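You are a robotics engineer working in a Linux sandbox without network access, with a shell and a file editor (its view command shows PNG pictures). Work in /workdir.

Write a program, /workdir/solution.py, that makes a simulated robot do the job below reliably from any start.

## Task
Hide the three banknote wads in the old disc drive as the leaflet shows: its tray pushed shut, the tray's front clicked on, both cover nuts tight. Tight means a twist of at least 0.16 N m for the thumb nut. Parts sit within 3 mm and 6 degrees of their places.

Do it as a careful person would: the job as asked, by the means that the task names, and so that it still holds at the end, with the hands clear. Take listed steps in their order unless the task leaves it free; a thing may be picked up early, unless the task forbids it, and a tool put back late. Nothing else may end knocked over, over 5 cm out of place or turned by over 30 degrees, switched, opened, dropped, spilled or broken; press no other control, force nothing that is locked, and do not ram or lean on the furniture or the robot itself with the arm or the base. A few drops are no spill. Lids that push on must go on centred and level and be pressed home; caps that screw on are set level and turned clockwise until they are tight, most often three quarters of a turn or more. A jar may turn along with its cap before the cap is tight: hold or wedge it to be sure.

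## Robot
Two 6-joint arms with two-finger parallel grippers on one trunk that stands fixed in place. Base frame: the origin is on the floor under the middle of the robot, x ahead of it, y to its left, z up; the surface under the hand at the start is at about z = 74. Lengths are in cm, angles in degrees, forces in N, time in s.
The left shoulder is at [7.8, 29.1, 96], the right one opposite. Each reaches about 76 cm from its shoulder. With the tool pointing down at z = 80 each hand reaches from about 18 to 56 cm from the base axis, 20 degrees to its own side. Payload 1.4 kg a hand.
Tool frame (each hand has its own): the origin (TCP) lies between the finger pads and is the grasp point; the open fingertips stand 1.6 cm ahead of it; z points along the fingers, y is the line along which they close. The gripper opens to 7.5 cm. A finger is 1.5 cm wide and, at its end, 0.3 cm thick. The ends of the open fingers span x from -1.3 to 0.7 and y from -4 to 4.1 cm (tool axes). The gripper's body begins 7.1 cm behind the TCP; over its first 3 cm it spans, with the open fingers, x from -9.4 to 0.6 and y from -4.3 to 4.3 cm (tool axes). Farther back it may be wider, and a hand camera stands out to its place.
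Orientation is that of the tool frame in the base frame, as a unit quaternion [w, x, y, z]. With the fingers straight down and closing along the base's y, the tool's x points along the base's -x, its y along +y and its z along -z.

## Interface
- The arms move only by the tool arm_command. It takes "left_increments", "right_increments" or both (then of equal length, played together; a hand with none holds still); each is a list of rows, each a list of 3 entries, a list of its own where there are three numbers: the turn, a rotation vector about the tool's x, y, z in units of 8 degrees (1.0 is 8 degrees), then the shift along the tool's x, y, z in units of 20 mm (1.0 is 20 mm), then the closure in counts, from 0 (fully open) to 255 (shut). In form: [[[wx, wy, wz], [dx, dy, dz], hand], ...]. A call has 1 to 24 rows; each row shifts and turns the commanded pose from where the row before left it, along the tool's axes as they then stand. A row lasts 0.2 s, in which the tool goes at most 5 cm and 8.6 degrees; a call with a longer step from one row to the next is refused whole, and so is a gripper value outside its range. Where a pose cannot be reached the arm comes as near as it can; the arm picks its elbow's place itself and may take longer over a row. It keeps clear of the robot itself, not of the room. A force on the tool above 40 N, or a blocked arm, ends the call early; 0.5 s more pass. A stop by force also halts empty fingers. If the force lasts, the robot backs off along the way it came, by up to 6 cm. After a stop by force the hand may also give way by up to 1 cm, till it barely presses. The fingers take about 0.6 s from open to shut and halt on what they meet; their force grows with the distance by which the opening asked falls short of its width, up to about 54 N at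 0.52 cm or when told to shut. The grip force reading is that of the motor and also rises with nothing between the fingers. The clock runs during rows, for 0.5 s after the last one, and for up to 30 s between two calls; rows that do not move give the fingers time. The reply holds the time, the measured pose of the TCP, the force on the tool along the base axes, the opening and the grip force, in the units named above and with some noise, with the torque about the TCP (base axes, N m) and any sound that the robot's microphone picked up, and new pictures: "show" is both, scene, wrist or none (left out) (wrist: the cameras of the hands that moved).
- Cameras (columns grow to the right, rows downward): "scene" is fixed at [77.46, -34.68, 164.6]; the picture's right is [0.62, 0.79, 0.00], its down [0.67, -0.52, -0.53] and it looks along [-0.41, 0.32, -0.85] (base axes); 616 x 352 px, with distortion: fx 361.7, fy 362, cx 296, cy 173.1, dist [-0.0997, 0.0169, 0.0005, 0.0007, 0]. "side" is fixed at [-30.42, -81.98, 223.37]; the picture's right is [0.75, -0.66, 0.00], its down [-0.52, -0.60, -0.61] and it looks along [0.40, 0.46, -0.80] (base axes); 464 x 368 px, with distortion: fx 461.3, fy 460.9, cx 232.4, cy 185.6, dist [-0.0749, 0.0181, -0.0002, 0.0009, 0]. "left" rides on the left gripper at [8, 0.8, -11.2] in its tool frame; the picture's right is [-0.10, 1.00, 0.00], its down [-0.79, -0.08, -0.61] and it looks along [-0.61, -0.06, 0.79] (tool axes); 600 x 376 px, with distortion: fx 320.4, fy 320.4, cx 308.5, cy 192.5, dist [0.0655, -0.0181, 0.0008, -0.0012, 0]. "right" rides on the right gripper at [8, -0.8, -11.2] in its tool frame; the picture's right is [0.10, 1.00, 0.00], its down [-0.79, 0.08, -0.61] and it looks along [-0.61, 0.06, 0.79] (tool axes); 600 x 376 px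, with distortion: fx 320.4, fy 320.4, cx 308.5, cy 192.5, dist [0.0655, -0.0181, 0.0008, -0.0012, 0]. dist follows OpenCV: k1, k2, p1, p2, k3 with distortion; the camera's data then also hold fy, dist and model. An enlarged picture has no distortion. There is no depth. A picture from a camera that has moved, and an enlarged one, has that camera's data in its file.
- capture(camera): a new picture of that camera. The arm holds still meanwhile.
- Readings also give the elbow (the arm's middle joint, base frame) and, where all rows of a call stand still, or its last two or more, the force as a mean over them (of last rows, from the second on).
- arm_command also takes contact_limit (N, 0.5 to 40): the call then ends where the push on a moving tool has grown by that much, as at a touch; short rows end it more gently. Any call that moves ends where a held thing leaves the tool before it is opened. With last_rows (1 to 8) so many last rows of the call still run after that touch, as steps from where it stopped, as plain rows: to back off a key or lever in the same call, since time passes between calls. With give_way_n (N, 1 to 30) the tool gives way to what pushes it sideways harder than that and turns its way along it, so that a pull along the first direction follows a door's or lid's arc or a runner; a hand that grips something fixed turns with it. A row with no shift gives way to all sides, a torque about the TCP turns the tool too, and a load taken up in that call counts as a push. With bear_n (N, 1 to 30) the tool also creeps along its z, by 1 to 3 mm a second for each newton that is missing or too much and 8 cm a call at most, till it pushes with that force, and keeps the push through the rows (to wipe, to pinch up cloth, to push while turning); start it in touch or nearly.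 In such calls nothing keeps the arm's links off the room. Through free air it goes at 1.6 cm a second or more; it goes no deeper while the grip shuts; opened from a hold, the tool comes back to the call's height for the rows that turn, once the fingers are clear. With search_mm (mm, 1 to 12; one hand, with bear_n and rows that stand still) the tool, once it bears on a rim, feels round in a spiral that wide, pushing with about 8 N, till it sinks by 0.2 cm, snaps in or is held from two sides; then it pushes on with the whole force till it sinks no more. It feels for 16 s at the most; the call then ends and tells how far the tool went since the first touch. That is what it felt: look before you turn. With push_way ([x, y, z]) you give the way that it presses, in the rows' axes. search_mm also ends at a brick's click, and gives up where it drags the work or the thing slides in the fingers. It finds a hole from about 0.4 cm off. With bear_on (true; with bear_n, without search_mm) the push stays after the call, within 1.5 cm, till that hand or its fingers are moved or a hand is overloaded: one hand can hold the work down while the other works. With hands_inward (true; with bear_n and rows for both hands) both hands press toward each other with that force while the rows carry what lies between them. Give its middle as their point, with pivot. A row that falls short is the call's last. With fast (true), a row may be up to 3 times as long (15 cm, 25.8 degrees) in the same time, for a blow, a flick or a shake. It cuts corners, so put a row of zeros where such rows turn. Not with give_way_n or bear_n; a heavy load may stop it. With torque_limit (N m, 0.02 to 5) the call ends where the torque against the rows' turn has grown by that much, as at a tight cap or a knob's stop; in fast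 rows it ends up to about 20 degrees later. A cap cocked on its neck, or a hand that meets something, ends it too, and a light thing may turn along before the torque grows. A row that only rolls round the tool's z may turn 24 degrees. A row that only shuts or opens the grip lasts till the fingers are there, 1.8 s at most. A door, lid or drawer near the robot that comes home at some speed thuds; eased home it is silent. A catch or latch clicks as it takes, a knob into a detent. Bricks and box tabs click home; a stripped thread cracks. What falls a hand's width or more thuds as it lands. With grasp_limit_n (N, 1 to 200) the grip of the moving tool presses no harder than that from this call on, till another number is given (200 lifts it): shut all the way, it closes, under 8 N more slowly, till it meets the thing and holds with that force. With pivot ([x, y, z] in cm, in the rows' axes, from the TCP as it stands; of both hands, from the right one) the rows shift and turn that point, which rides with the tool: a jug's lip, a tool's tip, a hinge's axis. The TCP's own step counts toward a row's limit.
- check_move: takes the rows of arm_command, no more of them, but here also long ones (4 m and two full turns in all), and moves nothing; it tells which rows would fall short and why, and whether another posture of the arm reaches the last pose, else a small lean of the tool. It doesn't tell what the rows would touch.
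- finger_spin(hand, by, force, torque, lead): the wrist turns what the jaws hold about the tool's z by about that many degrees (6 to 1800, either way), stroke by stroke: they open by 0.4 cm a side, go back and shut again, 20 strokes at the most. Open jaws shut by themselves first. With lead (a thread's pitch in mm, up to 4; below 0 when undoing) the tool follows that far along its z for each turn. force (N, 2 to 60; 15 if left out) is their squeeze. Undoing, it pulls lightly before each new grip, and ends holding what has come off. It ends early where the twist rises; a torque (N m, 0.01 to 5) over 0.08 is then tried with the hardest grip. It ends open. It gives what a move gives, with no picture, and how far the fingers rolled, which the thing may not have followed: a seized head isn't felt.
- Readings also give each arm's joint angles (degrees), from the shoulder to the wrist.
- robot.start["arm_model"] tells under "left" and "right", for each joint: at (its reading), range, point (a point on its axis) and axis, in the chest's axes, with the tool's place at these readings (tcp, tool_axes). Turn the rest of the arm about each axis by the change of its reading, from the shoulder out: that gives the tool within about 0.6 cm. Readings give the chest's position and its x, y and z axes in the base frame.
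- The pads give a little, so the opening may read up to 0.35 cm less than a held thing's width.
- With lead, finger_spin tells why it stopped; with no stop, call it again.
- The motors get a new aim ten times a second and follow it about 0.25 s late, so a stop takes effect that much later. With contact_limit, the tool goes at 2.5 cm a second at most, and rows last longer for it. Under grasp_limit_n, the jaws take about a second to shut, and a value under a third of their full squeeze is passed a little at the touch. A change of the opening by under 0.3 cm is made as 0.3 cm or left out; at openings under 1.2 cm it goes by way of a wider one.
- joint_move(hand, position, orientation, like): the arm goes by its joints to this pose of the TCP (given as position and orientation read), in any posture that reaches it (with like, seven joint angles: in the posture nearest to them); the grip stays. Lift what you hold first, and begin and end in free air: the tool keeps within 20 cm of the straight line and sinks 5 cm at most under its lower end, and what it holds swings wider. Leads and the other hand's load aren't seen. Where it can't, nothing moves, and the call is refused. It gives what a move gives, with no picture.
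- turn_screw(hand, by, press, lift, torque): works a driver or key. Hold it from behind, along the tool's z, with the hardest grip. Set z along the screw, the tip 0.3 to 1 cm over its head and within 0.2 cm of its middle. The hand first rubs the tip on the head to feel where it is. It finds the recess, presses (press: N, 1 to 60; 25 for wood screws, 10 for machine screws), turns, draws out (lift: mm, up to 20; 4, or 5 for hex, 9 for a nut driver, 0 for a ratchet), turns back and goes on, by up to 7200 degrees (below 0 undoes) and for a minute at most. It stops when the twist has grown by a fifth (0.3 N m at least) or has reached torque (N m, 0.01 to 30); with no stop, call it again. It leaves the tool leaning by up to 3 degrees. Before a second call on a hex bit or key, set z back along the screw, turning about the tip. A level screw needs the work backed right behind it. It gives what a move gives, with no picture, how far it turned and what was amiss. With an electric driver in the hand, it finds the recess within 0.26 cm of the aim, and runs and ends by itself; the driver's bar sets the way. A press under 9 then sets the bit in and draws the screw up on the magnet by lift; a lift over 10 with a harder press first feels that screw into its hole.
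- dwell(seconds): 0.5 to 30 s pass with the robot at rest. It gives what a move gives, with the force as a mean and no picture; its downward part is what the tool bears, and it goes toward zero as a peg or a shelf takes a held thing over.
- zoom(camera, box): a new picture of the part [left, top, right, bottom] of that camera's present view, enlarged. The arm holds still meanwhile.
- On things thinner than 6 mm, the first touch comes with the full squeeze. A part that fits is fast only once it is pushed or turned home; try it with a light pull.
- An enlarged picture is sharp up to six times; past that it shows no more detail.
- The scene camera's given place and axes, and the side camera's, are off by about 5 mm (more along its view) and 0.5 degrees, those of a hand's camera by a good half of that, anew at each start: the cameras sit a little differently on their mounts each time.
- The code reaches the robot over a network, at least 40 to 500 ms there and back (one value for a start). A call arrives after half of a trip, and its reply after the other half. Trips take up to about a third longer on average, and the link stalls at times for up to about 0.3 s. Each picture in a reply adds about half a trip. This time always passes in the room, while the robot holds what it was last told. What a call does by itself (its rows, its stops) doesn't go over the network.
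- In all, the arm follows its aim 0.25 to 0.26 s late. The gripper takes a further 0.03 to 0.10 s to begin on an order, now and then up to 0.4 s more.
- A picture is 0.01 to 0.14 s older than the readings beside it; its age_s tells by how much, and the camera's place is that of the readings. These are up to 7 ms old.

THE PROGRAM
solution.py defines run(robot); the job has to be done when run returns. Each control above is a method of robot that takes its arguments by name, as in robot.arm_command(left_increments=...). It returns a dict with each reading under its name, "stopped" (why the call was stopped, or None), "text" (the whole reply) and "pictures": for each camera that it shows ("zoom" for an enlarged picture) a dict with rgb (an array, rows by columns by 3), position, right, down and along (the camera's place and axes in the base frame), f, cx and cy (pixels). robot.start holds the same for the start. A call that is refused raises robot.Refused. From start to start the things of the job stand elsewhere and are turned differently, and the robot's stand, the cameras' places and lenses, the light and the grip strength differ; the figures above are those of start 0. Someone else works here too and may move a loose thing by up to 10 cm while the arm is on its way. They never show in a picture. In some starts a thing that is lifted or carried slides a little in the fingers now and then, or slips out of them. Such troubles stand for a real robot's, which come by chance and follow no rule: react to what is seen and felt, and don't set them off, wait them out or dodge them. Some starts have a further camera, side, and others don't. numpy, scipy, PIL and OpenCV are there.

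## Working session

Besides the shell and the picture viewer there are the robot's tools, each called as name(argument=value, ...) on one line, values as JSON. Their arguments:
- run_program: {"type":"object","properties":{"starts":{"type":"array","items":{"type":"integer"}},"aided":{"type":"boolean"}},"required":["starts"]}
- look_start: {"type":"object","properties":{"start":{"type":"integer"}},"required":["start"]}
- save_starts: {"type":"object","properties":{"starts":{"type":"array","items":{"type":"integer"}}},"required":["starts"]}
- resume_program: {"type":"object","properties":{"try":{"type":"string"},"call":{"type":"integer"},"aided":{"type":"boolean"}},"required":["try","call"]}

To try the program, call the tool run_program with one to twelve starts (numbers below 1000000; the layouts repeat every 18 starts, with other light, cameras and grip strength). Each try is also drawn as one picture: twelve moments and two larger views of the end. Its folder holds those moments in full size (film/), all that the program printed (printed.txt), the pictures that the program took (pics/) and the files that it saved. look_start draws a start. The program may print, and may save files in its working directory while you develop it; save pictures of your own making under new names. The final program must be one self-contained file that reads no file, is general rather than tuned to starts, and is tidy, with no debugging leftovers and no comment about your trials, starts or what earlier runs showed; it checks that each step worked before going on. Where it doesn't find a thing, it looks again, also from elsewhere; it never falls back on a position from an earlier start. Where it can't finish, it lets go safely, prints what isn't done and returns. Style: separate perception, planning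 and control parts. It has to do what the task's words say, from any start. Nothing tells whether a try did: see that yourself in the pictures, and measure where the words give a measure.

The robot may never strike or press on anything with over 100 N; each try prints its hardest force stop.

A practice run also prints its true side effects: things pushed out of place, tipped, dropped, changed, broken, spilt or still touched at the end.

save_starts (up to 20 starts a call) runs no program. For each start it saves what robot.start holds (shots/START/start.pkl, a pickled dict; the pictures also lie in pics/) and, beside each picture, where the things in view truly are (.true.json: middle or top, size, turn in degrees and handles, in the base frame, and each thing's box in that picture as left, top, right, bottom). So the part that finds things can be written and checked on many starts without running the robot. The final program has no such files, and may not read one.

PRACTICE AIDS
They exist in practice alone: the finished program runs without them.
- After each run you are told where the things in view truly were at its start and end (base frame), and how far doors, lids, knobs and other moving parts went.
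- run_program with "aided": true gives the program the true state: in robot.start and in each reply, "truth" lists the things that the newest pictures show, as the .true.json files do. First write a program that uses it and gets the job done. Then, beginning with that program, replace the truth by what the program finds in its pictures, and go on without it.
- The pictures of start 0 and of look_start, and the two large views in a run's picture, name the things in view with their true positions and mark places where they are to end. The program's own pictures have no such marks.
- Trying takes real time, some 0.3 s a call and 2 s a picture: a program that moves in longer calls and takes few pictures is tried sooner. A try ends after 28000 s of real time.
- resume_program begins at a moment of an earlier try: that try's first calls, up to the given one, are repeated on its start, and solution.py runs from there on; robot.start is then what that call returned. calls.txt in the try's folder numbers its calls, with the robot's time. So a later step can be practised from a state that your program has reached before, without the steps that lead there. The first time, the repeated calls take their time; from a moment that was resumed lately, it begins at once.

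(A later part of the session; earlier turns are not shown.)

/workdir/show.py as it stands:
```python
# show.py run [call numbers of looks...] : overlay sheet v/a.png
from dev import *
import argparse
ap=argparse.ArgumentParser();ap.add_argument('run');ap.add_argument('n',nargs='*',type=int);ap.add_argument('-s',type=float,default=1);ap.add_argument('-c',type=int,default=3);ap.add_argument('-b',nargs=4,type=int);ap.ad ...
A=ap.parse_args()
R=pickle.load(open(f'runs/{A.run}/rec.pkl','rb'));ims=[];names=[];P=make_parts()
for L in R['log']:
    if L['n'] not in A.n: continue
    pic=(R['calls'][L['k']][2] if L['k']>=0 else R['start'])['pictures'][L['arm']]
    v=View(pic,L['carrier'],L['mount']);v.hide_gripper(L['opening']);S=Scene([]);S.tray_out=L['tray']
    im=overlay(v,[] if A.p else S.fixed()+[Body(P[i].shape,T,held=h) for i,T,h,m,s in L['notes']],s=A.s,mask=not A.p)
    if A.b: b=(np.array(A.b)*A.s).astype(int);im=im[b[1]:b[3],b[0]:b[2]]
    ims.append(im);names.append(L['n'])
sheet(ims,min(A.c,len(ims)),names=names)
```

```bash
cd /workdir && sed -n 1,40p runs/033_start60/log.txt | cut -c1-200; sed -n 395,420p runs/033_start61/log.txt | cut -c1-200; cat path.py; python3 path.py 033_start60 10 90 | awk 'NR<12 || NR%4==0'; python3 path.py 033_start61 682 707
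```

```text
   0  look left 0.72 [-1.18  0.36 -0.03 -0.79  4.33  2.74] 
   0  look right 0.73 [-1.22  0.29 -0.19  1.32 -2.75  4.17] 
===== 0 finding the parts call 0 cpu 5
   0  survey 
   0    view_from [[-18.   1.   0.] [-18.  37.   0.] [ -6.   1.   0.] [ -6.  37.   0.]] [-25.37  19.    33.43] (left)
   2      look left 0.73 [-0.17 -0.1  -0.06 -0.15  0.27 -0.19] 
   2    view_from  -> View (2) 
   2    view_from [[-18. -40.   0.] [-18.  -4.   0.] [ -6. -40.   0.] [ -6.  -4.   0.]] [-25.37 -22.    33.43] (right)
   4      look right 0.74 [-0.14  0.12  0.09  0.36 -0.13  0.16] 
   4    view_from  -> View (2) 
   4    find (View View View View) cover Scene (-3.50 -3) (20 42) -> True (0) ('[1.98 25.16 0.00 y-0.1 t0.1]', array([ 0.24, -0.25], dtype=float32))
   4    find (View View View View) circuit card Scene (-3.50 -3) (20 42) -> True (0) ('[3.88 -33.54 0.76 y1.4 t0.0]', array([-0.39, -0.53], dtype=float32))
   4    find (View View View View) thick wad Scene (-3.50 -3) (20 42) -> True (0) ('[-14.05 30.56 -0.00 y90.9 t0.0]', array([ 0.11, -0.54], dtype=float32))
   4    find (View View View View) thick wad Scene (-3.50 -3) (20 42) -> True (0) ('[-13.95 19.63 0.00 y-37.6 t0.0]', array([ 0.12, -0.53], dtype=float32))
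   4    find (View View View View) slim wad Scene (-3.50 -3) (20 42) -> True (0) ('[-10.95 -33.06 0.60 y-0.1 t0.0]', array([ 0.22, -0.41], dtype=float32))
   4    find (View View View View) tray front Scene (-3.50 -3) (20 42) -> True (0) ('[-15.36 0.01 0.61 y-53.6 t90.0]', array([ 0.12, -0.35], dtype=float32))
   4    find (View View View View) thumb nut Scene (-3.50 -3) (20 42) -> True (0) ('[-14.02 -19.47 -0.00 y0.0 t0.0]', array([ 0.39, -1.27], dtype=float32))
   4    find (View View View View) thumb nut Scene (-3.50 -3) (20 42) -> True (0) ('[-14.32 -15.47 -0.00 y-0.0 t0.0]', array([ 0.4 , -1.25], dtype=float32))
===== 1 first thick wad into its pocket call 4 cpu 80
   4  seat thick wad
   4    fetch thick wad
   4      transfer thick wad -> (<left p15 h-0 w5.08> [0.00 -4.40 0.26 y-0.0 t0.0] True) (0) 
   4      pick thick wad <left p15 h-0 w5.08>
   7        look left 0.82 [ 0.19  0.01 -0.05 -0.04  0.11  0.06] wad:0.94/107[-14.01 19.69 -0.01 y-37.6 t0.1] wad:0.85/12 front:0.80/56 cover:0.92/72 nut:0.78/8 nut:0.58/14
   9        look left 0.83 [ 0.03 -0.01 -0.04 -0.01  0.1  -0.01] wad:0.93/108[-14.01 19.70 -0.01 y-37.5 t0.1] wad:0.91/24 front:0.87/42 cover:0.92/49
  11        settle [-14.24 19.87 3.64 y-37.5 t165.1] 0.15 -> None (1) [ 0.05 -0.02 -0.02 -0.1  -0.26  0.09]
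  13        look left 0.83 [ 0.05  0.04 -0.    0.07  0.01  0.05] wad:0.92/108[-14.01 19.68 -0.02 y-37.5 t0.0] wad:0.91/24 front:0.86/38 cover:0.90/37
  14        settle [-14.24 19.85 1.82 y-37.5 t165.0] 0.09 2.00 -> None (1) [-0.01 -0.06  0.09 -0.28 -0.5  -0.07]
  15        shut 15 -> None (1) (5.05, 12.3)
  17        look left 0.80 [-0.04  0.   -0.04  0.03  0.08  0.08] wad*:0.93/75[-13.70 19.66 2.35 y-37.7 t3.8] wad:0.90/22 front:0.87/58 cover:0.91/57 nut:0.61/6
  17      pick  -> True (13) 
  17    fetch  -> [0.00 -4.40 0.26 y-0.0 t0.0] (13) 
  17    insert thick wad [0.00 -4.40 0.26 y-0.0 t0.0] 0.17
  17      line_up thick wad [0.00 -4.40 0.26 y-0.0 t0.0] [[0.   0.   2.2 ] [0.   0.   0.85]]
  20        look left 0.81 [-0.39  0.12 -0.37  0.68  0.6  -0.48] wad*:0.77/75[-0.68 -4.51 2.92 y-0.5 t1.1] card:0.49/2
  23        settle [-0.08 -4.40 4.44 y0.3 t168.6] 0.15 4.12 3 -> None (3) [-0.32  0.06  0.03 -0.17 -0.22  0.06]
  24        look left 0.78 [-0.06  0.18 -0.04  0.    0.18  0.19] wad*:0.77/75[0.22 -4.26 2.39 y0.2 t0.5]
  28        settle [-0.08 -4.40 3.10 y0.3 t168.7] 0.15 4.12 3 -> None (4) [ 0.07  0.    0.19 -0.2  -0.73 -0.02]
  29        look left 0.79 [ 0.02 -0.07 -0.   -0.11 -0.02 -0.08] wad*:0.77/75[-0.06 -4.45 0.90 y-0.0 t0.8]
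  39        settle [-0.08 -4.40 3.10 y0.3 t168.7] 0.06 4.12 -> None (10) [ 0.14  0.04 -0.02  0.23  0.43  0.16]
 692        lower [4.98 8.31 6.81 y60.1 t151.1] 0 0.06 -> 0.20 (10) [-0.01  0.   -0.2   0.27 -0.41  0.01]
 703        is_tied  -> False (3) 
 703      try_thread  -> False (21) 
 703      fetch thumb nut
 703      fetch  -> [5.20 8.70 4.40 y-30.0 t0.0] (0) 
 703      line_up thumb nut [5.17 8.73 4.40 y-30.0 t0.0] [[0.   0.   1.25]]
 704        look right 0.72 [-0.04 -0.02 -0.05 -0.07  0.1   0.  ] cover:0.73/32 nut*:0.86/24[5.69 9.03 6.13 y-77.5 t10.3]
Starting over: the pose is out of reach
 706  regroup 
Starting over: the pose is out of reach
 706  regroup 
Starting over: the pose is out of reach
 706  regroup 
Starting over: the pose is out of reach
 706  regroup 
Starting over: the pose is out of reach
 706  regroup 
Starting over: the pose is out of reach
 706  regroup 
Starting over: the pose is out of reach
 706  regroup 
Starting over: the pose is out of reach
 706  regroup 
Starting over: the pose is out of reach
Stopped: it went wrong again and again. Not done: second nut tight
 706  clear_hands 
from dev import *
R=pickle.load(open(f'runs/{sys.argv[1]}/rec.pkl','rb'));a,b=int(sys.argv[2]),int(sys.argv[3])
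for n,name,T,q,aim,op in R['path']:
    if a<=n<=b:
        r=R['calls'][n-R['base']-1][2]
        print(n,name[0],T[:3,3],turn_vector(T[:3,:3]@DOWN.T),'lag',aim-q,'q',q.round(1),op,r[name+'_contact_force'],r[name+'_wrist_torque'],r[name+'_grip_force'])
10 l [-14.49  19.84   3.72] [ -5.09 -13.75 -37.34] lag [-0.08  0.46 -0.12 -0.39 -0.01 -0.4 ] q [ 16.8  14.4 135.8  12.8  87.4 -22.1] 6.59 [-0.1, 0.1, 0.0] [-0.01, -0.01, -0.01] 0.0
11 l [-14.29  19.89   3.65] [ -4.89 -14.12 -37.39] lag [-0.16  0.89 -0.25 -0.46  0.33 -0.3 ] q [ 16.7  14.6 135.8  12.3  87.5 -22.3] 6.59 [-0.5, 0.0, 1.3] [-0.03, 0.06, -0.02] 0.0
12 l [-14.35  19.81   2.09] [ -4.98 -14.   -37.45] lag [-0.16  0.71  0.41 -0.7   0.01 -0.02] q [ 16.9  17.7 136.8   8.4  87.5 -22.2] 6.59 [0.1, 0.0, 1.5] [0.0, 0.01, -0.06] 0.1
13 l [-14.3   19.79   2.1 ] [ -4.98 -14.24 -37.49] lag [-0.1   0.43 -0.02 -0.22  0.03 -0.05] q [ 16.9  17.6 136.9   8.1  87.4 -22.2] 6.59 [-0.9, -0.6, 0.2] [-0.01, 0.0, 0.01] 0.0
14 l [-14.23  19.91   1.74] [ -4.79 -13.88 -37.2 ] lag [-0.12  0.42  0.19 -0.59 -0.03  0.09] q [ 16.8  18.5 136.8   7.6  87.6 -22.1] 6.59 [-1.0, -1.1, 0.7] [0.02, 0.02, 0.0] 0.1
15 l [-14.1   19.84   1.69] [ -4.79 -14.44 -37.1 ] lag [-0.15  0.45 -0.08  0.23 -0.03 -0.06] q [ 16.8  18.5 137.    6.8  87.6 -21.9] 5.05 [-0.5, 0.2, 0.8] [0.04, -0.01, -0.01] 12.3
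16 l [-13.81  19.78   4.33] [ -4.68 -15.13 -37.14] lag [-0.03 -0.76 -0.74  0.65 -0.08 -0.11] q [ 16.8  13.5 135.3  12.9  87.7 -22. ] 5.05 [0.4, -1.0, -1.6] [0.01, -0.01, -0.02] 12.1
17 l [-13.84  19.79   4.36] [ -4.81 -14.91 -37.23] lag [ 0.05 -0.46 -0.3   0.09  0.08  0.05] q [ 16.8  13.5 135.1  13.3  87.5 -22.1] 5.05 [-0.1, -1.4, -1.6] [0.01, -0.06, 0.02] 12.5
19 l [-0.31 -4.75  5.4 ] [  0.48 -11.39   0.19] lag [-0.15  0.27  1.23 -0.93  0.26 -0.15] q [ 38.8  67.6  38.8  61.8 100.3  36.1] 5.05 [-0.2, -0.7, 0.8] [0.03, 0.04, -0.02] 12.3
20 l [-0.34 -4.67  5.28] [  0.59 -11.27   0.21] lag [-0.1   0.04  0.66 -0.63  0.09 -0.16] q [ 38.7  67.6  39.   61.6 100.3  36.1] 5.05 [-3.3, 2.7, 0.9] [-0.04, -0.04, 0.02] 12.3
21 l [ 0.05 -4.01  4.2 ] [  0.94 -10.8    0.36] lag [-0.09  0.01  1.14 -1.15 -0.51 -0.33] q [ 37.7  68.6  38.6  60.7 100.   35.7] 5.05 [-6.6, 3.6, -0.4] [0.0, -0.04, 0.03] 12.4
22 l [ 0.19 -4.52  4.88] [  0.17 -11.33   0.28] lag [ 0.43 -1.52  2.36 -1.49 -0.    0.29] q [38.  68.6 37.  61.4 99.8 35.8] 5.05 [1.6, -1.7, 0.0] [0.0, -0.02, -0.01] 12.1
26 l [-0.15 -4.2   2.8 ] [  1.38 -10.24   0.28] lag [ 0.4  -0.34  0.82 -0.26  0.33  0.22] q [ 38.2  70.9  37.2  60.4 100.2  35.9] 5.05 [-4.6, 2.2, 0.3] [-0.01, -0.03, -0.03] 12.1
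30 l [-0.18 -4.34  3.  ] [  0.86 -10.58   0.2 ] lag [ 0.   -1.65  0.53 -0.22  0.44 -0.13] q [ 38.1  69.7  39.   59.2 100.   35.9] 5.05 [1.1, -0.9, -1.2] [-0.02, 0.0, 0.0] 12.5
34 l [-0.03 -4.6   3.45] [ -0.09 -12.     0.28] lag [-0.36 -0.64 -1.1   0.4  -0.18 -0.56] q [ 38.2  67.4  42.7  56.2 100.1  36. ] 5.05 [5.5, -5.3, -1.6] [0.02, 0.04, 0.01] 12.5
38 l [-0.14 -4.22  2.95] [  0.22 -11.73   0.36] lag [ 0.07  0.66 -1.25  0.78  0.28 -0.48] q [ 38.1  67.1  44.5  55.1 100.2  35.9] 5.05 [4.8, -3.1, -0.6] [0.01, 0.02, 0.04] 12.6
42 l [ 0.   -4.45  3.21] [ -0.22 -11.9    0.31] lag [ 0.02  0.96 -1.29  0.22 -0.14 -0.08] q [38.4 67.  44.  55.6 99.7 36. ] 5.05 [-0.7, 1.9, -0.3] [0.01, -0.03, 0.04] 12.5
46 l [-0.05 -4.45  3.14] [  0.23 -11.76   0.08] lag [-0.1   0.69 -0.43  0.05 -0.04 -0.04] q [ 38.4  67.6  42.9  56.5 100.   35.9] 5.05 [-4.6, 3.5, -0.5] [-0.03, -0.02, -0.02] 12.3
50 l [-0.25 -4.16  3.1 ] [  0.94 -10.89   0.11] lag [-0.13 -0.45 -0.07 -0.44 -0.01  0.03] q [ 38.3  68.2  41.7  58.2 100.   35.9] 5.05 [-3.3, 3.5, -0.2] [-0.05, -0.01, 0.03] 12.1
54 l [ 0.12 -4.2   2.92] [  0.22 -11.22   0.37] lag [-0.14 -0.15 -0.45  0.26  0.1  -0.14] q [37.8 68.3 41.9 57.  99.7 35.8] 5.05 [1.2, -1.6, -0.9] [0.02, -0.02, 0.03] 12.2
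58 l [-0.12 -4.38  3.2 ] [  0.22 -11.61   0.19] lag [ 0.04 -0.81 -0.96  0.19  0.16  0.05] q [ 38.3  67.2  43.4  56.4 100.   36. ] 5.05 [4.6, -4.0, -1.4] [-0.04, 0.07, -0.02] 12.4
62 l [-0.04 -4.41  3.27] [ -0.03 -11.46   0.25] lag [ 0.14  0.7  -0.67  0.03 -0.03  0.02] q [38.2 67.6 42.8 56.7 99.7 36. ] 5.05 [-0.9, 1.2, -0.4] [-0.01, 0.03, 0.0] 12.0
66 l [-0.01 -4.42  3.  ] [  0.16 -11.22   0.38] lag [ 0.2   0.25 -0.48  0.54  0.1  -0.24] q [38.2 68.4 41.6 57.2 99.7 36.1] 5.05 [0.4, -1.1, -0.5] [0.01, -0.01, 0.04] 12.3
70 l [ 0.15 -4.31  2.22] [  0.59 -10.92   0.32] lag [-0.17  0.2   1.2  -0.51  1.07 -0.24] q [37.9 70.2 39.9 57.8 99.9 35.9] 5.05 [-3.2, 2.9, 0.2] [-0.09, 0.01, -0.02] 12.5
74 l [ 0.   -4.35  2.57] [ 0.71 -9.79  0.23] lag [ 0.74  0.39  1.52  0.07 -0.32  0.26] q [38.1 71.7 36.  61.  99.2 35.8] 5.05 [-4.8, 4.8, 1.2] [-0.08, 0.02, 0.01] 12.5
78 l [ 0.01 -4.49  3.51] [ 1.4  -9.75  0.1 ] lag [ 0.15 -0.91  0.03  0.31  0.24  0.21] q [38.3 73.3 30.5 65.2 99.8 36. ] 5.05 [2.2, -2.2, 0.1] [-0.01, 0.0, 0.0] 12.3
82 l [-0.39 -4.58  2.59] [ 1.19 -9.24  0.11] lag [ 0.33  1.73 -1.55  1.36 -1.17 -0.25] q [38.6 72.6 34.3 62.6 99.3 36.2] 5.05 [4.0, -1.3, 2.6] [-0.03, 0.06, 0.03] 12.0
86 l [ 0.22 -4.44  2.63] [  0.76 -10.91   0.2 ] lag [-0.19  0.24 -0.59  0.23  0.11  0.04] q [ 38.   70.9  37.5  59.5 100.   35.9] 5.05 [2.6, -1.6, -1.0] [-0.01, -0.03, -0.04] 12.5
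682 r [4.97 8.28 7.72] [ 15.63 -25.62  58.73] lag [ 0.41 -0.13  1.27 -1.02 -0.08  0.19] q [ 38.2  57.9  54.8  42.4  77.9 -19.3] 2.2 [-0.9, -0.6, -0.1] [-0.03, -0.04, 0.01] 50.4
683 r [4.97 8.26 7.5 ] [ 15.3  -25.52  58.72] lag [ 0.37  0.23  1.2  -1.15  0.32  0.35] q [ 38.3  58.2  54.8  42.4  78.2 -19.3] 2.2 [0.2, -0.5, 0.1] [-0.01, 0.02, -0.02] 50.8
684 r [4.93 8.21 7.12] [ 15.39 -25.26  58.6 ] lag [ 0.34  0.2   1.02 -1.01  0.04  0.22] q [ 38.2  58.5  55.1  42.   78.1 -19.2] 2.2 [0.6, 0.9, 0.7] [-0.06, 0.02, 0.02] 51.1
685 r [5.03 8.25 7.16] [ 15.28 -25.39  58.75] lag [ 0.38 -0.64  1.45 -1.43  0.13  0.18] q [ 38.2  58.6  54.7  42.2  78.2 -19.3] 2.2 [-1.7, -2.4, -0.7] [-0.01, -0.02, 0.01] 51.2
686 r [5.   8.26 7.19] [ 15.52 -25.36  58.61] lag [ 0.42 -1.07  1.07 -0.91  0.11  0.39] q [ 38.2  58.5  54.8  42.1  78.  -19.2] 2.2 [0.1, 0.2, -0.4] [0.0, -0.02, 0.0] 50.6
687 r [4.97 8.32 7.01] [ 15.42 -25.51  58.75] lag [ 0.39  0.43  0.96 -0.79  0.4   0.07] q [ 38.3  58.5  55.2  41.6  78.1 -19.2] 2.2 [1.2, 1.4, 3.1] [-0.08, 0.04, 0.02] 50.8
688 r [4.96 8.32 7.  ] [ 15.41 -25.5   58.6 ] lag [ 0.25  0.46  1.17 -1.15  0.3   0.15] q [ 38.3  58.5  55.3  41.5  78.1 -19.1] 2.2 [0.4, -0.4, 1.0] [-0.09, 0.1, -0.04] 50.3
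689 r [4.98 8.3  6.99] [ 15.41 -25.51  58.65] lag [ 0.22  0.4   1.22 -1.23  0.32 -0.19] q [ 38.3  58.5  55.3  41.5  78.1 -19.1] 2.2 [0.3, 0.3, 1.2] [-0.13, 0.05, -0.02] 51.3
690 r [4.99 8.29 6.98] [ 15.4  -25.51  58.61] lag [ 0.29  0.4   1.19 -1.2   0.21  0.03] q [ 38.3  58.5  55.3  41.5  78.1 -19.1] 2.2 [0.8, -0.1, 1.1] [-0.06, 0.08, 0.03] 51.0
691 r [4.97 8.34 6.98] [ 15.38 -25.52  58.62] lag [ 0.31  0.38  1.22 -1.22 -0.   -0.1 ] q [ 38.3  58.6  55.3  41.5  78.2 -19.1] 2.2 [-0.1, -0.3, -0.1] [-0.04, 0.05, 0.0] 50.7
692 r [5.   8.31 7.  ] [ 15.4  -25.52  58.65] lag [ 0.2   0.38  1.28 -1.24  0.18 -0.15] q [ 38.3  58.6  55.2  41.6  78.1 -19.1] 2.2 [-1.1, -0.3, 1.6] [-0.05, 0.06, 0.01] 51.1
693 r [4.98 8.3  7.04] [ 15.42 -25.52  58.62] lag [ 0.29  0.42  1.64 -0.47  0.43  0.01] q [ 38.3  58.5  55.3  41.5  78.1 -19.1] 2.2 [1.5, 2.0, 3.7] [-0.07, 0.09, 0.01] 51.1
694 r [4.89 8.36 7.06] [ 14.02 -26.66  51.79] lag [ 0.58 -0.36  2.19 -0.78  0.88  0.5 ] q [ 38.8  56.9  58.6  38.2  81.4 -12.4] 2.2 [2.4, 2.5, 3.2] [-0.09, 0.08, 0.08] 50.9
695 r [4.85 8.41 7.09] [ 12.04 -27.31  45.09] lag [ 0.53 -0.29  2.1  -0.72  0.55  0.33] q [39.5 56.3 59.8 37.  85.3 -5.8] 2.2 [3.9, 2.9, 3.5] [-0.09, 0.11, 0.04] 50.8
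696 r [4.78 8.48 7.05] [ 10.45 -27.86  38.89] lag [ 0.51 -0.15  1.63 -0.27  0.68  0.8 ] q [40.2 56.  60.5 36.3 88.7  0.3] 2.2 [-1.3, -0.9, 2.0] [-0.04, 0.08, 0.04] 51.0
697 r [4.73 8.53 7.  ] [  8.16 -28.19  31.92] lag [ 0.35  1.25  1.15 -0.22  0.04  0.42] q [40.9 56.5 59.6 37.2 92.9  7.2] 2.2 [-2.2, -3.1, 1.9] [0.01, 0.05, 0.05] 51.3
698 r [4.72 8.55 7.  ] [  7.1  -28.47  25.38] lag [0.52 1.63 0.49 0.4  0.58 0.66] q [41.3 56.6 59.3 37.7 95.7 13.5] 2.2 [-3.6, -4.1, 1.8] [-0.01, 0.08, 0.03] 51.1
699 r [4.74 8.62 7.06] [  5.14 -28.63  18.72] lag [ 0.53  1.26  1.36 -0.42  0.44  0.64] q [42.  57.7 56.8 40.3 99.3 20.1] 2.2 [0.7, -0.7, 2.5] [0.01, 0.01, 0.06] 51.4
700 r [4.73 8.67 7.  ] [  3.52 -28.55  12.38] lag [ 0.6   1.04  1.6  -0.5   0.68  0.99] q [ 42.4  59.1  54.1  43.2 102.3  26.5] 2.2 [-5.0, -5.2, 3.0] [0.06, 0.05, 0.02] 50.9
701 r [4.88 8.53 7.09] [  3.54 -28.73  12.22] lag [ 0.42 -1.35  0.53 -0.11  0.06  0.13] q [ 42.2  58.9  54.3  43.  102.3  26.5] 2.2 [2.3, 1.6, -1.8] [0.0, 0.02, -0.03] 51.2
702 r [4.77 8.68 7.17] [  3.51 -28.86  12.22] lag [ 0.42 -2.12  0.27 -0.29 -0.27  0.15] q [ 42.4  58.8  54.2  43.  102.4  26.7] 2.2 [4.6, 3.8, -2.4] [-0.01, 0.07, 0.03] 51.1
703 r [5.09 8.86 8.06] [  4.27 -29.35  12.36] lag [ 0.33 -2.22  1.12 -0.92  0.21  0.09] q [ 42.2  58.4  53.2  43.6 102.   26.3] 2.2 [0.2, -0.5, -1.6] [-0.01, -0.03, 0.02] 50.9
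704 r [5.15 8.89 8.14] [  4.36 -29.56  12.25] lag [ 0.28 -1.66  0.83 -0.51  0.08  0.05] q [ 42.2  58.3  53.3  43.4 102.   26.4] 2.2 [3.3, 2.4, -0.3] [-0.01, 0.03, 0.01] 51.1
705 r [6.37 9.09 8.34] [ 14.93 -26.17  59.46] lag [-0.05 -0.2   1.08 -0.58 -0.27 -0.47] q [ 38.1  62.9  43.8  48.1  78.5 -20.2] 2.2 [-0.8, -0.8, -1.1] [0.0, -0.03, -0.04] 51.3
706 r [4.98 8.46 8.54] [ 10.17 -19.07  59.62] lag [ 0.38 -1.09  4.49 -1.55 -0.    0.24] q [ 39.7  73.6  20.1  68.3  82.5 -19.7] 2.2 [-0.5, -0.1, -0.5] [0.04, 0.0, 0.01] 51.5
```

```bash
cd /workdir && awk '/===== 7/{f=1} f' runs/033_start71/log.txt | cut -c1-210 | awk 'NR<75'; echo ...; awk '$1+0>=700' runs/033_start71/log.txt | cut -c1-210 | grep -v regroup | head -50; tail -12 runs/033_start59/log.txt | cut -c1-200
```

```text
===== 7 cover on call 373 cpu 110
 373  seat cover
 373    fetch cover
 373      transfer cover -> (<left p-5 h90 w1.82> [-7.00 23.00 0.00 y-0.0 t0.0] False) (0) 
 373      pick cover <left p-5 h90 w1.82>
 377        look left 0.88 [ 0.25  0.22 -0.06  0.03 -0.39  0.61] cover:0.89/109[1.92 25.14 0.02 y0.1 t0.3]
 379        look left 0.78 [-0.    0.04  0.09 -0.17 -0.04  0.04] cover:0.83/105[1.97 25.11 -0.01 y0.1 t0.3]
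 382        settle [1.98 25.19 4.96 y90.1 t175.2] 0.15 -> None (2) [ 0.05  0.01 -0.    0.19  0.08  0.13]
 384        look left 0.84 [-0.   -0.02  0.05 -0.07 -0.05 -0.01] cover:0.86/87[2.00 25.13 -0.02 y0.1 t0.3]
 385        settle [2.01 25.21 3.14 y90.1 t175.2] 0.09 2.00 -> None (1) [ 0.05 -0.05  0.01 -0.24 -0.15  0.27]
 386        shut 50 -> None (1) (1.94, 55.3)
 388        look left 0.86 [-0.02 -0.   -0.01  0.01  0.02 -0.04] cover*:0.89/72[1.64 25.25 1.31 y0.3 t1.5]
 388      pick  -> True (15) 
 388      set_down cover [-7.00 23.00 0.00 y-0.0 t0.0]
 390        look left 0.82 [ 0.   -0.03  0.06 -0.02 -0.05 -0.08] cover*:0.89/72[-7.38 23.28 1.37 y0.1 t0.9]
 393        settle [-7.00 23.22 3.96 y90.1 t175.2] 0.15 12.63 3 -> None (3) [ 0.11 -0.01  0.1  -0.19 -0.03  0.1 ]
 400        lower [-7.00 23.22 3.01 y90.1 t175.2] 0 0.50 -> 0.17 (7) [ 0.01  0.01 -0.17 -0.27 -0.29 -0.11]
 400        release cover
 404        look left 0.89 [-0.02  0.02  0.01  0.03  0.06  0.02] cover:0.91/98[-6.97 23.02 0.03 y0.1 t0.3]
 404      transfer cover -> (<right p35 h90 w1.82> [0.00 0.12 3.00 y-0.0 t0.0] True) (0) 
 404      pick cover <right p35 h90 w1.82>
 408        look right 0.77 [ 0.06 -0.12 -0.02 -0.3  -0.17 -0.11] cover:0.91/111[-6.95 23.02 0.04 y0.0 t0.3]
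 410        look right 0.83 [-0.05 -0.04 -0.05 -0.15  0.05  0.03] cover:0.93/81[-6.93 23.06 0.04 y-0.0 t0.4]
 411        settle [-6.91 19.82 5.05 y90.0 t144.8] 0.15 -> None (0) [-0.09  0.03 -0.24  0.28  0.13 -0.16]
 413        look right 0.83 [-0.01  0.06  0.    0.01 -0.06  0.04] cover:0.89/98[-6.93 22.99 0.04 y-0.1 t0.4]
 419        settle [-6.91 19.75 3.25 y89.9 t144.8] 0.09 2.00 -> None (6) [-0.06  0.02  0.14 -0.04  0.08  0.09]
 420        shut 50 -> None (1) (1.94, 54.7)
 422        look right 0.62 [-0.   -0.04 -0.03 -0.03  0.04 -0.01] cover*:0.86/62[-7.74 22.08 0.79 y0.1 t3.1]
 422      pick  -> True (18) 
 422    fetch  -> [0.00 0.12 3.00 y-0.0 t0.0] (49) 
 422    insert cover [0.00 0.12 3.00 y-0.0 t0.0] 0.17
 422      line_up cover [0.00 0.12 3.00 y-0.0 t0.0] [[-6.   0.   3.2] [ 0.   0.   3. ] [ 0.   0.   1.5]]
 424        look right 0.41 [ 0.06 -0.04  0.01 -0.03 -0.07 -0.12] cover*:0.89/57[-6.52 -0.44 6.25 y-0.4 t2.0]
 426        settle [-6.02 -3.19 9.25 y89.8 t145.0] 0.15 12.63 3 -> None (2) [ 0.1   0.06  0.05  0.63 -0.09 -0.08]
 427        look right FAILED 0.39 [ 0.  0.  0.  0. -0. -0.] cover*:0.90/53[-6.03 -0.09 6.14 y-0.0 t0.6]
Starting over: the drive is not seen where it should be
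 427  regroup 
 429    look right 0.47 [-0.02 -0.   -0.01 -0.01  0.06 -0.  ] wad:0.13/5 cover*:0.83/55[-6.42 -0.21 7.40 y0.1 t1.5]
===== 7 cover on call 429 cpu 113
 429  seat cover
 429    fetch cover
 429    fetch  -> [0.00 0.12 3.00 y-0.0 t0.0] (0) 
 429    insert cover [0.00 0.12 3.00 y-0.0 t0.0] 0.17
 429      line_up cover [0.00 0.12 3.00 y-0.0 t0.0] [[-6.   0.   3.2] [ 0.   0.   3. ] [ 0.   0.   1.5]]
 431        look right 0.46 [-0.04  0.02 -0.02 -0.03  0.09  0.06] wad:0.08/1 cover*:0.88/54[-6.24 -0.07 7.02 y-0.1 t0.6]
 433        settle [-6.02 -3.18 9.25 y89.8 t145.0] 0.15 12.63 3 -> None (2) [-0.06  0.05  0.05  0.24 -0.06 -0.07]
 434        look right FAILED 0.38 [ 0.  0.  0. -0.  0.  0.] cover*:0.87/55[-5.92 0.12 6.14 y0.0 t0.1]
Starting over: the drive is not seen where it should be
 434  regroup 
 436    look right 0.47 [ 0.02 -0.    0.   -0.02 -0.05  0.01] wad:0.36/3 cover*:0.76/53[-6.15 0.11 7.69 y0.2 t0.7]
===== 7 cover on call 436 cpu 114
 436  seat cover
 436    fetch cover
 436    fetch  -> [0.00 0.12 3.00 y-0.0 t0.0] (0) 
 436    insert cover [0.00 0.12 3.00 y-0.0 t0.0] 0.17
 436      line_up cover [0.00 0.12 3.00 y-0.0 t0.0] [[-6.   0.   3.2] [ 0.   0.   3. ] [ 0.   0.   1.5]]
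 438        look right 0.44 [-0.02 -0.03 -0.03 -0.08  0.06 -0.  ] wad:0.32/5 cover*:0.79/54[-6.04 0.04 7.11 y-0.2 t0.2]
 439        settle [-6.02 -3.18 9.25 y89.8 t145.0] 0.15 12.63 3 -> None (1) [-0.04 -0.09 -0.05  0.27 -0.16 -0.12]
 440        look right FAILED 0.37 [ 0.  0.  0. -0.  0.  0.] cover*:0.88/55[-5.80 0.22 6.19 y-0.0 t0.3]
Starting over: the drive is not seen where it should be
 440  regroup 
 442    look right 0.43 [ 0.02  0.01  0.01  0.02 -0.03  0.01] wad:0.33/3 cover*:0.80/30[-5.85 -0.09 7.81 y-0.3 t0.9]
===== 7 cover on call 442 cpu 116
 442  seat cover
 442    fetch cover
 442    fetch  -> [0.00 0.12 3.00 y-0.0 t0.0] (0) 
 442    insert cover [0.00 0.12 3.00 y-0.0 t0.0] 0.17
 442      line_up cover [0.00 0.12 3.00 y-0.0 t0.0] [[-6.   0.   3.2] [ 0.   0.   3. ] [ 0.   0.   1.5]]
 444        look right 0.46 [-0.03 -0.01 -0.02 -0.03  0.07  0.01] wad:0.34/2 cover*:0.75/49[-5.94 0.34 7.18 y0.1 t0.7]
 445        settle [-6.02 -3.15 9.22 y89.9 t145.0] 0.15 12.63 3 -> None (1) [-0.06  0.01 -0.27 -0.03 -0.15 -0.05]
 446        look right 0.40 [-0.01 -0.03 -0.02 -0.06  0.03 -0.03] wad:0.57/3 cover*:0.87/54[-5.94 0.08 6.45 y-0.1 t0.3]
 448        settle [-0.02 -3.16 9.03 y89.8 t145.0] 0.15 12.63 3 -> None (2) [ 0.05 -0.04 -0.03  0.29 -0.17 -0.02]
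 449        look right 0.60 [ 0.01 -0.05 -0.03 -0.04  0.02 -0.01] cover*:0.88/53[-0.07 0.22 5.90 y0.1 t0.4]
 450        settle [-0.01 -3.18 7.55 y90.0 t144.9] 0.15 12.63 3 -> None (1) [-0.05  0.06 -0.26 -0.06  0.21  0.01]
...
 704        settle [4.87 8.16 7.51 y60.2 t140.1] 0.06 1.16 -> None (10) [-0.17  0.17  0.01  0.35 -0.39  0.06]
 705        look right 0.70 [ 0.01  0.02  0.    0.02 -0.07  0.02] cover:0.73/40 nut:0.68/26 nut*:0.76/23[5.26 8.66 5.67 y-29.9 t0.5]
 707        settle [4.88 8.16 7.51 y60.2 t140.2] 0.06 1.16 -> None (2) [-0.03  0.04 -0.05  0.29 -0.5  -0.17]
 708        look right 0.70 [-0.01  0.03  0.03  0.03 -0.02  0.01] cover:0.72/39 nut:0.68/27 nut*:0.77/23[5.32 8.66 5.87 y-29.9 t0.3]
 712        settle [4.88 8.17 7.51 y60.2 t140.3] 0.06 1.16 -> None (4) [ 0.04 -0.    0.04  0.59 -0.63 -0.08]
 712      try_thread thumb nut [5.20 8.70 4.40 y-30.0 t0.0]
 721        lower [4.88 8.17 6.76 y60.2 t140.3] 0 0.06 -> 0.28 (9) [ 0.05 -0.06 -0.28  0.29 -0.6  -0.07]
 732        is_tied  -> False (3) 
 732      try_thread  -> False (20) 
 732      fetch thumb nut
 732      fetch  -> [5.20 8.70 4.40 y-30.0 t0.0] (0) 
 732      line_up thumb nut [5.17 8.73 4.40 y-30.0 t0.0] [[0.   0.   1.25]]
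 733        look right 0.68 [ 0.01 -0.07 -0.05 -0.11  0.03 -0.06] cover:0.76/31 nut*:0.86/25[5.21 8.83 6.35 y-77.5 t6.8]
 737        settle [5.03 8.49 7.47 y60.2 t146.0] 0.15 1.16 3 -> None (4) [-0.17 -0.06 -0.06  0.07 -0.16  0.16]
 738        look right 0.58 [-0.09 -0.06 -0.1  -0.18  0.2   0.02] cover:0.66/38 nut:0.28/25 nut*:0.85/26[5.33 8.69 5.79 y-30.0 t0.5]
 750  clear_hands 
 750    place_aside thumb nut -> [-15.00 1.00 0.00 y-90.0 t0.0] (0) 
 750    set_down thumb nut [-15.00 1.00 0.00 y-90.0 t0.0]
 753      look right 0.67 [-0.12  0.04 -0.09 -0.1   0.2   0.29] front:0.82/32 cover:0.86/53 nut:0.35/4 nut*:0.83/25[-15.39 0.85 2.01 y-89.8 t0.7]
 756      settle [-15.22 1.01 2.57 y0.2 t147.1] 0.15 1.16 3 -> None (3) [ 0.03 -0.01 -0.1  -0.45  0.47  0.1 ]
 767      lower [-15.22 1.01 1.62 y0.2 t147.1] 0 0.50 -> 0.34 (11) [-0.1  -0.11 -0.34 -0.57  0.59 -0.13]
 767      release thumb nut
 771      look right 0.66 [-0.01 -0.03 -0.03 -0.02  0.03 -0.05] front:0.82/34 cover:0.87/70 nut:0.45/6 nut:0.83/34[-14.80 1.15 0.24 y-89.9 t0.9]
 406      look right 0.76 [-0.03  0.02 -0.01  0.04  0.08  0.1 ] card:0.48/9 wad:0.81/102 front:0.83/12[-0.03 -10.67 3.63 y-89.7 t0.3]
 409      settle [-0.28 -10.66 6.84 y-0.0 t165.0] 0.10 1 -> None (3) [ 0.06 -0.06  0.   -0.05 -0.15 -0.22]
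 423        SOUND snap
 423      push [-0.28 -10.66 4.84 y-0.0 t165.0] [-0. -0. -1.] 33 0.20 -> 0.87 (14) [ 0.25  0.08 -0.87  0.36 -0.82  0.04]
 427      look right 0.74 [ 0.01  0.03 -0.    0.06 -0.01  0.03] card:0.70/11 wad:0.77/101 front:0.81/23[-0.05 -10.69 3.58 y-89.6 t0.2] cover:0.06/1
===== 7 cover on call 427 cpu 104
 427  seat cover
 427    fetch cover
 427      transfer cover -> (None None True) (0) 
Stopped: no hand can bring the cover to its place. Not done: cover on; first nut tight; second nut tight
 427  clear_hands 
end 428 cpu 104
```

```bash
cd /workdir && python3 show.py 033_start71 427 449 708 738 -c 2; python3 path.py 033_start71 712 750 | cut -c1-190
```

```text
712 r [4.84 8.18 7.47] [ 20.68 -34.96  57.73] lag [ 0.39 -2.07  1.93 -1.55 -0.88  0.4 ] q [ 27.9  60.6  53.2  28.9  70.2 -27.1] 2.2 [-1.0, -0.7, -1.5] [0.0, -0.02, 0.02] 54.5
713 r [4.77 8.14 7.  ] [ 20.94 -34.87  57.59] lag [ 0.24 -0.34  1.4  -1.32 -0.66  0.19] q [ 27.8  60.8  53.9  28.   70.  -27. ] 2.2 [-4.1, -2.5, -0.8] [-0.08, -0.02, -0.07] 55.5
714 r [4.89 8.03 7.05] [ 20.84 -34.99  57.54] lag [ 0.39 -0.79  1.99 -2.08 -0.3   0.03] q [ 27.7  60.8  53.9  28.   70.  -27.1] 2.2 [2.1, 0.8, 0.7] [-0.14, 0.07, -0.02] 55.0
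715 r [4.78 8.17 6.99] [ 20.95 -34.99  57.56] lag [ 0.46 -1.11  1.68 -1.67 -0.5   0.05] q [ 27.9  60.7  54.2  27.8  70.  -27. ] 2.2 [-2.2, -0.6, -0.3] [-0.06, 0.05, 0.0] 54.4
716 r [4.83 8.13 7.03] [ 20.84 -34.98  57.54] lag [ 0.32 -0.92  2.05 -2.16 -0.33 -0.12] q [ 27.8  60.8  53.9  27.9  70.1 -27. ] 2.2 [0.4, -0.1, 0.3] [-0.09, 0.05, 0.0] 55.1
717 r [4.9  8.03 6.97] [ 20.82 -35.02  57.52] lag [ 0.43 -0.15  2.03 -2.14 -0.55 -0.06] q [ 27.7  60.9  54.   27.8  70.  -27.1] 2.2 [1.2, -0.4, 4.1] [-0.19, 0.1, -0.02] 54.9
718 r [4.79 8.21 6.99] [ 20.9  -35.04  57.62] lag [ 0.7  -0.08  1.95 -2.2  -1.3   0.11] q [ 28.   60.8  54.1  27.7  70.  -27. ] 2.2 [-2.3, -2.7, 2.9] [-0.09, 0.08, -0.01] 55.6
719 r [4.79 8.15 7.  ] [ 20.85 -35.12  57.7 ] lag [ 0.28  0.01  1.61 -2.18 -0.43 -0.07] q [ 27.8  60.6  54.4  27.5  70.1 -27.1] 2.2 [-3.2, -1.3, 1.8] [-0.12, 0.05, -0.03] 54.8
720 r [4.86 8.08 6.98] [ 20.85 -35.02  57.57] lag [ 0.28 -0.41  2.13 -2.9  -0.22  0.08] q [ 27.7  60.9  54.   27.8  70.1 -27.1] 2.2 [-3.8, -1.7, 1.8] [-0.08, 0.02, -0.01] 55.0
721 r [4.83 8.23 7.04] [ 20.93 -35.14  57.65] lag [ 0.47 -0.2   1.87 -2.43 -0.67 -0.01] q [ 27.9  60.8  54.   27.7  70.  -27. ] 2.2 [1.0, -0.7, 4.0] [-0.13, 0.1, -0.02] 55.1
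722 r [4.85 8.13 6.95] [ 20.87 -35.15  57.55] lag [ 0.28  0.02  2.29 -1.01  0.3  -0.06] q [ 27.8  60.8  54.3  27.5  70.1 -27. ] 2.2 [1.0, 0.3, 5.9] [-0.13, 0.11, 0.0] 55.2
723 r [4.73 8.2  6.99] [ 18.77 -36.99  51.12] lag [ 0.55 -0.6   2.59 -1.06  0.7   0.63] q [ 28.7  57.8  60.8  21.   74.4 -20.4] 2.2 [1.4, -0.4, 3.8] [-0.12, 0.13, 0.04] 55.5
724 r [4.66 8.25 7.01] [ 16.07 -37.38  44.59] lag [ 0.57 -0.77  3.06 -1.69  0.39  0.7 ] q [ 29.8  56.8  62.8  19.   79.5 -14.1] 2.2 [2.3, 0.7, 2.9] [-0.13, 0.11, 0.08] 55.2
725 r [4.55 8.34 7.02] [ 13.83 -38.32  38.05] lag [ 0.53 -0.44  2.19 -0.84  0.3   0.63] q [30.8 55.7 65.1 16.5 84.4 -7.8] 2.2 [-0.7, -1.6, 5.6] [-0.07, 0.11, 0.05] 55.0
726 r [4.58 8.37 6.91] [ 11.61 -38.49  31.44] lag [ 0.66  0.75  2.12 -1.33  0.49  0.58] q [31.8 55.8 65.  16.4 89.2 -1.7] 2.2 [-3.5, -2.5, 6.7] [-0.08, 0.14, 0.07] 55.4
727 r [4.52 8.37 6.9 ] [  8.72 -38.97  25.13] lag [ 0.59  0.92  1.96 -1.48 -0.06  0.85] q [32.9 56.  64.7 16.9 94.6  4. ] 2.2 [-5.3, -3.5, 4.2] [-0.02, 0.07, 0.05] 54.8
728 r [4.4  8.54 6.88] [  6.47 -39.41  18.68] lag [ 0.5   1.12  1.35 -0.5  -0.16  0.84] q [34.  56.4 63.8 17.9 99.5 10.2] 2.2 [-4.8, -3.8, 2.7] [-0.01, 0.05, 0.06] 54.9
729 r [4.4  8.64 6.91] [  4.15 -39.68  12.38] lag [ 0.48  1.09  1.43 -0.53 -0.15  1.06] q [ 34.9  57.5  61.4  20.5 104.3  16.2] 2.2 [-4.6, -2.8, 3.5] [0.01, 0.05, 0.05] 55.6
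730 r [4.45 8.59 7.07] [  4.12 -39.61  12.24] lag [ 0.43 -2.09  1.81 -1.38 -0.31  0.17] q [ 34.9  57.4  61.1  20.9 104.2  16.3] 2.2 [-0.6, -1.0, -2.0] [0.0, 0.04, -0.02] 55.0
731 r [4.46 8.56 7.17] [  4.1  -39.69  12.21] lag [ 0.53 -2.71  1.12 -1.18 -0.28  0.  ] q [ 34.9  57.3  61.1  20.9 104.3  16.2] 2.2 [-0.8, -1.2, -3.2] [0.04, 0.05, -0.01] 55.5
732 r [4.65 8.73 8.09] [  4.58 -40.43  12.23] lag [ 0.57 -2.49  1.12 -1.48 -0.15  0.09] q [ 34.9  56.5  60.8  21.  104.2  16.1] 2.2 [1.3, 0.5, -1.0] [-0.07, 0.02, -0.01] 55.1
733 r [4.72 8.8  8.18] [  4.59 -40.68  12.14] lag [ 0.43 -2.11  1.45 -1.27 -0.39  0.1 ] q [ 34.9  56.5  60.7  21.  104.3  16.2] 2.2 [1.4, 1.2, -0.7] [-0.01, 0.06, -0.01] 55.3
734 r [5.37 8.97 8.9 ] [ 20.72 -43.09  58.58] lag [-0.01 -2.07  1.47 -0.81 -0.81 -0.15] q [ 28.3  54.7  64.7  15.4  70.3 -27.1] 2.2 [4.9, 3.3, -1.2] [-0.04, 0.03, -0.03] 55.1
735 r [4.31 7.99 8.8 ] [ 17.59 -31.28  58.7 ] lag [ 0.6  -0.33  1.4  -0.99  0.05 -0.02] q [ 29.   62.7  44.4  39.5  73.5 -28.1] 2.2 [-3.9, -1.8, -0.6] [0.0, -0.06, 0.02] 54.6
736 r [5.25 8.54 7.86] [ 18.15 -31.2   58.36] lag [ 0.5  -1.25  2.98 -1.73 -0.42  0.71] q [ 28.9  68.1  35.9  42.5  72.9 -27.7] 2.2 [-6.6, -3.5, -1.0] [0.01, -0.08, 0.03] 55.0
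737 r [5.19 8.55 7.52] [ 17.9  -30.54  58.14] lag [ 0.54 -1.43  3.87 -2.03  0.02  0.33] q [ 29.   69.2  34.2  43.6  73.3 -27.5] 2.2 [-3.2, -2.8, -0.9] [0.02, -0.04, 0.06] 55.2
738 r [5.29 8.54 7.69] [ 17.91 -30.67  58.3 ] lag [ 0.52 -1.77  4.43 -2.38 -0.06  0.49] q [ 28.9  69.4  33.3  44.2  73.2 -27.7] 2.2 [2.9, 1.2, -0.9] [-0.05, 0.03, 0.01] 54.4
739 r [5.38 8.58 7.71] [ 17.63 -30.42  58.47] lag [ 0.69 -2.    4.86 -2.68  0.15  0.59] q [ 29.   70.7  30.5  45.7  73.4 -27.9] 2.2 [-6.2, -4.1, -0.6] [0.07, 0.04, 0.04] 55.1
740 r [5.39 8.67 7.78] [ 17.74 -30.02  58.54] lag [ 0.68 -2.73  6.39 -3.44  0.24  0.76] q [ 29.1  72.4  26.7  48.2  73.3 -27.9] 2.2 [-4.9, -3.0, -0.2] [-0.01, -0.08, 0.01] 55.0
741 r [5.35 8.73 7.91] [ 17.35 -29.98  58.3 ] lag [ 0.49 -1.33  3.22 -1.52 -0.12  0.45] q [ 29.2  72.5  26.4  48.5  73.8 -27.6] 2.2 [-2.6, -2.7, 0.2] [0.0, -0.01, 0.06] 54.9
742 r [5.36 8.79 7.33] [ 17.74 -29.52  58.45] lag [ 0.26 -2.74  5.46 -2.41 -0.52 -0.01] q [ 29.1  74.3  23.8  49.6  73.4 -27.8] 2.2 [2.9, 2.0, 0.9] [-0.04, 0.04, -0.04] 55.1
743 r [5.63 8.71 9.09] [ 17.55 -30.66  58.49] lag [ 0.41 -2.61  5.18 -2.7   0.06  0.21] q [ 29.   73.6  21.6  51.5  73.5 -27.9] 2.2 [-3.5, -1.8, 1.1] [-0.01, -0.02, 0.0] 55.4
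744 r [5.73 9.01 9.58] [ 17.54 -31.28  58.67] lag [ 0.47 -4.22  8.83 -4.99 -0.08  0.51] q [ 29.2  74.8  18.3  53.   73.6 -27.9] 2.2 [-0.4, 0.0, -0.1] [0.04, 0.04, 0.06] 55.3
745 r [5.67 8.82 9.1 ] [ 17.4  -30.77  58.54] lag [ 0.24 -4.88  8.77 -4.85 -0.42  0.5 ] q [ 29.1  74.3  20.2  52.1  73.7 -27.9] 2.2 [0.2, 0.5, -1.2] [-0.05, 0.06, -0.01] 54.5
746 r [5.59 8.89 9.05] [ 17.51 -30.66  58.42] lag [ 0.28 -3.39  5.94 -3.48 -0.68  0.34] q [ 29.1  74.2  20.4  52.   73.6 -27.7] 2.2 [-0.4, -0.3, -0.4] [-0.03, -0.02, 0.01] 55.3
747 r [5.64 8.84 9.16] [ 17.53 -30.9   58.65] lag [ 0.24 -2.57  4.48 -2.65 -0.56  0.17] q [ 29.1  73.6  21.6  51.3  73.5 -28. ] 2.2 [-0.6, -0.2, -0.6] [-0.03, 0.01, -0.02] 54.2
748 r [5.69 8.79 9.19] [ 17.39 -30.89  58.52] lag [ 0.36 -3.79  7.19 -4.25 -0.36  0.65] q [ 29.1  73.9  20.9  51.7  73.7 -27.9] 2.2 [0.7, 0.2, -0.3] [-0.01, -0.01, 0.03] 54.9
749 r [5.68 8.9  9.17] [ 17.51 -30.91  58.55] lag [ 0.37 -4.18  7.73 -4.37 -0.67  0.52] q [ 29.1  74.4  19.9  52.2  73.6 -27.8] 2.2 [1.2, 0.5, -0.5] [0.0, -0.01, 0.01] 55.0
750 r [5.72 9.   9.48] [ 17.55 -31.2   58.58] lag [ 0.31 -1.93  3.11 -2.16 -0.31  0.23] q [ 29.2  74.6  18.8  52.7  73.6 -27.8] 2.2 [0.2, -1.7, -0.2] [0.06, -0.01, 0.0] 54.7
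```

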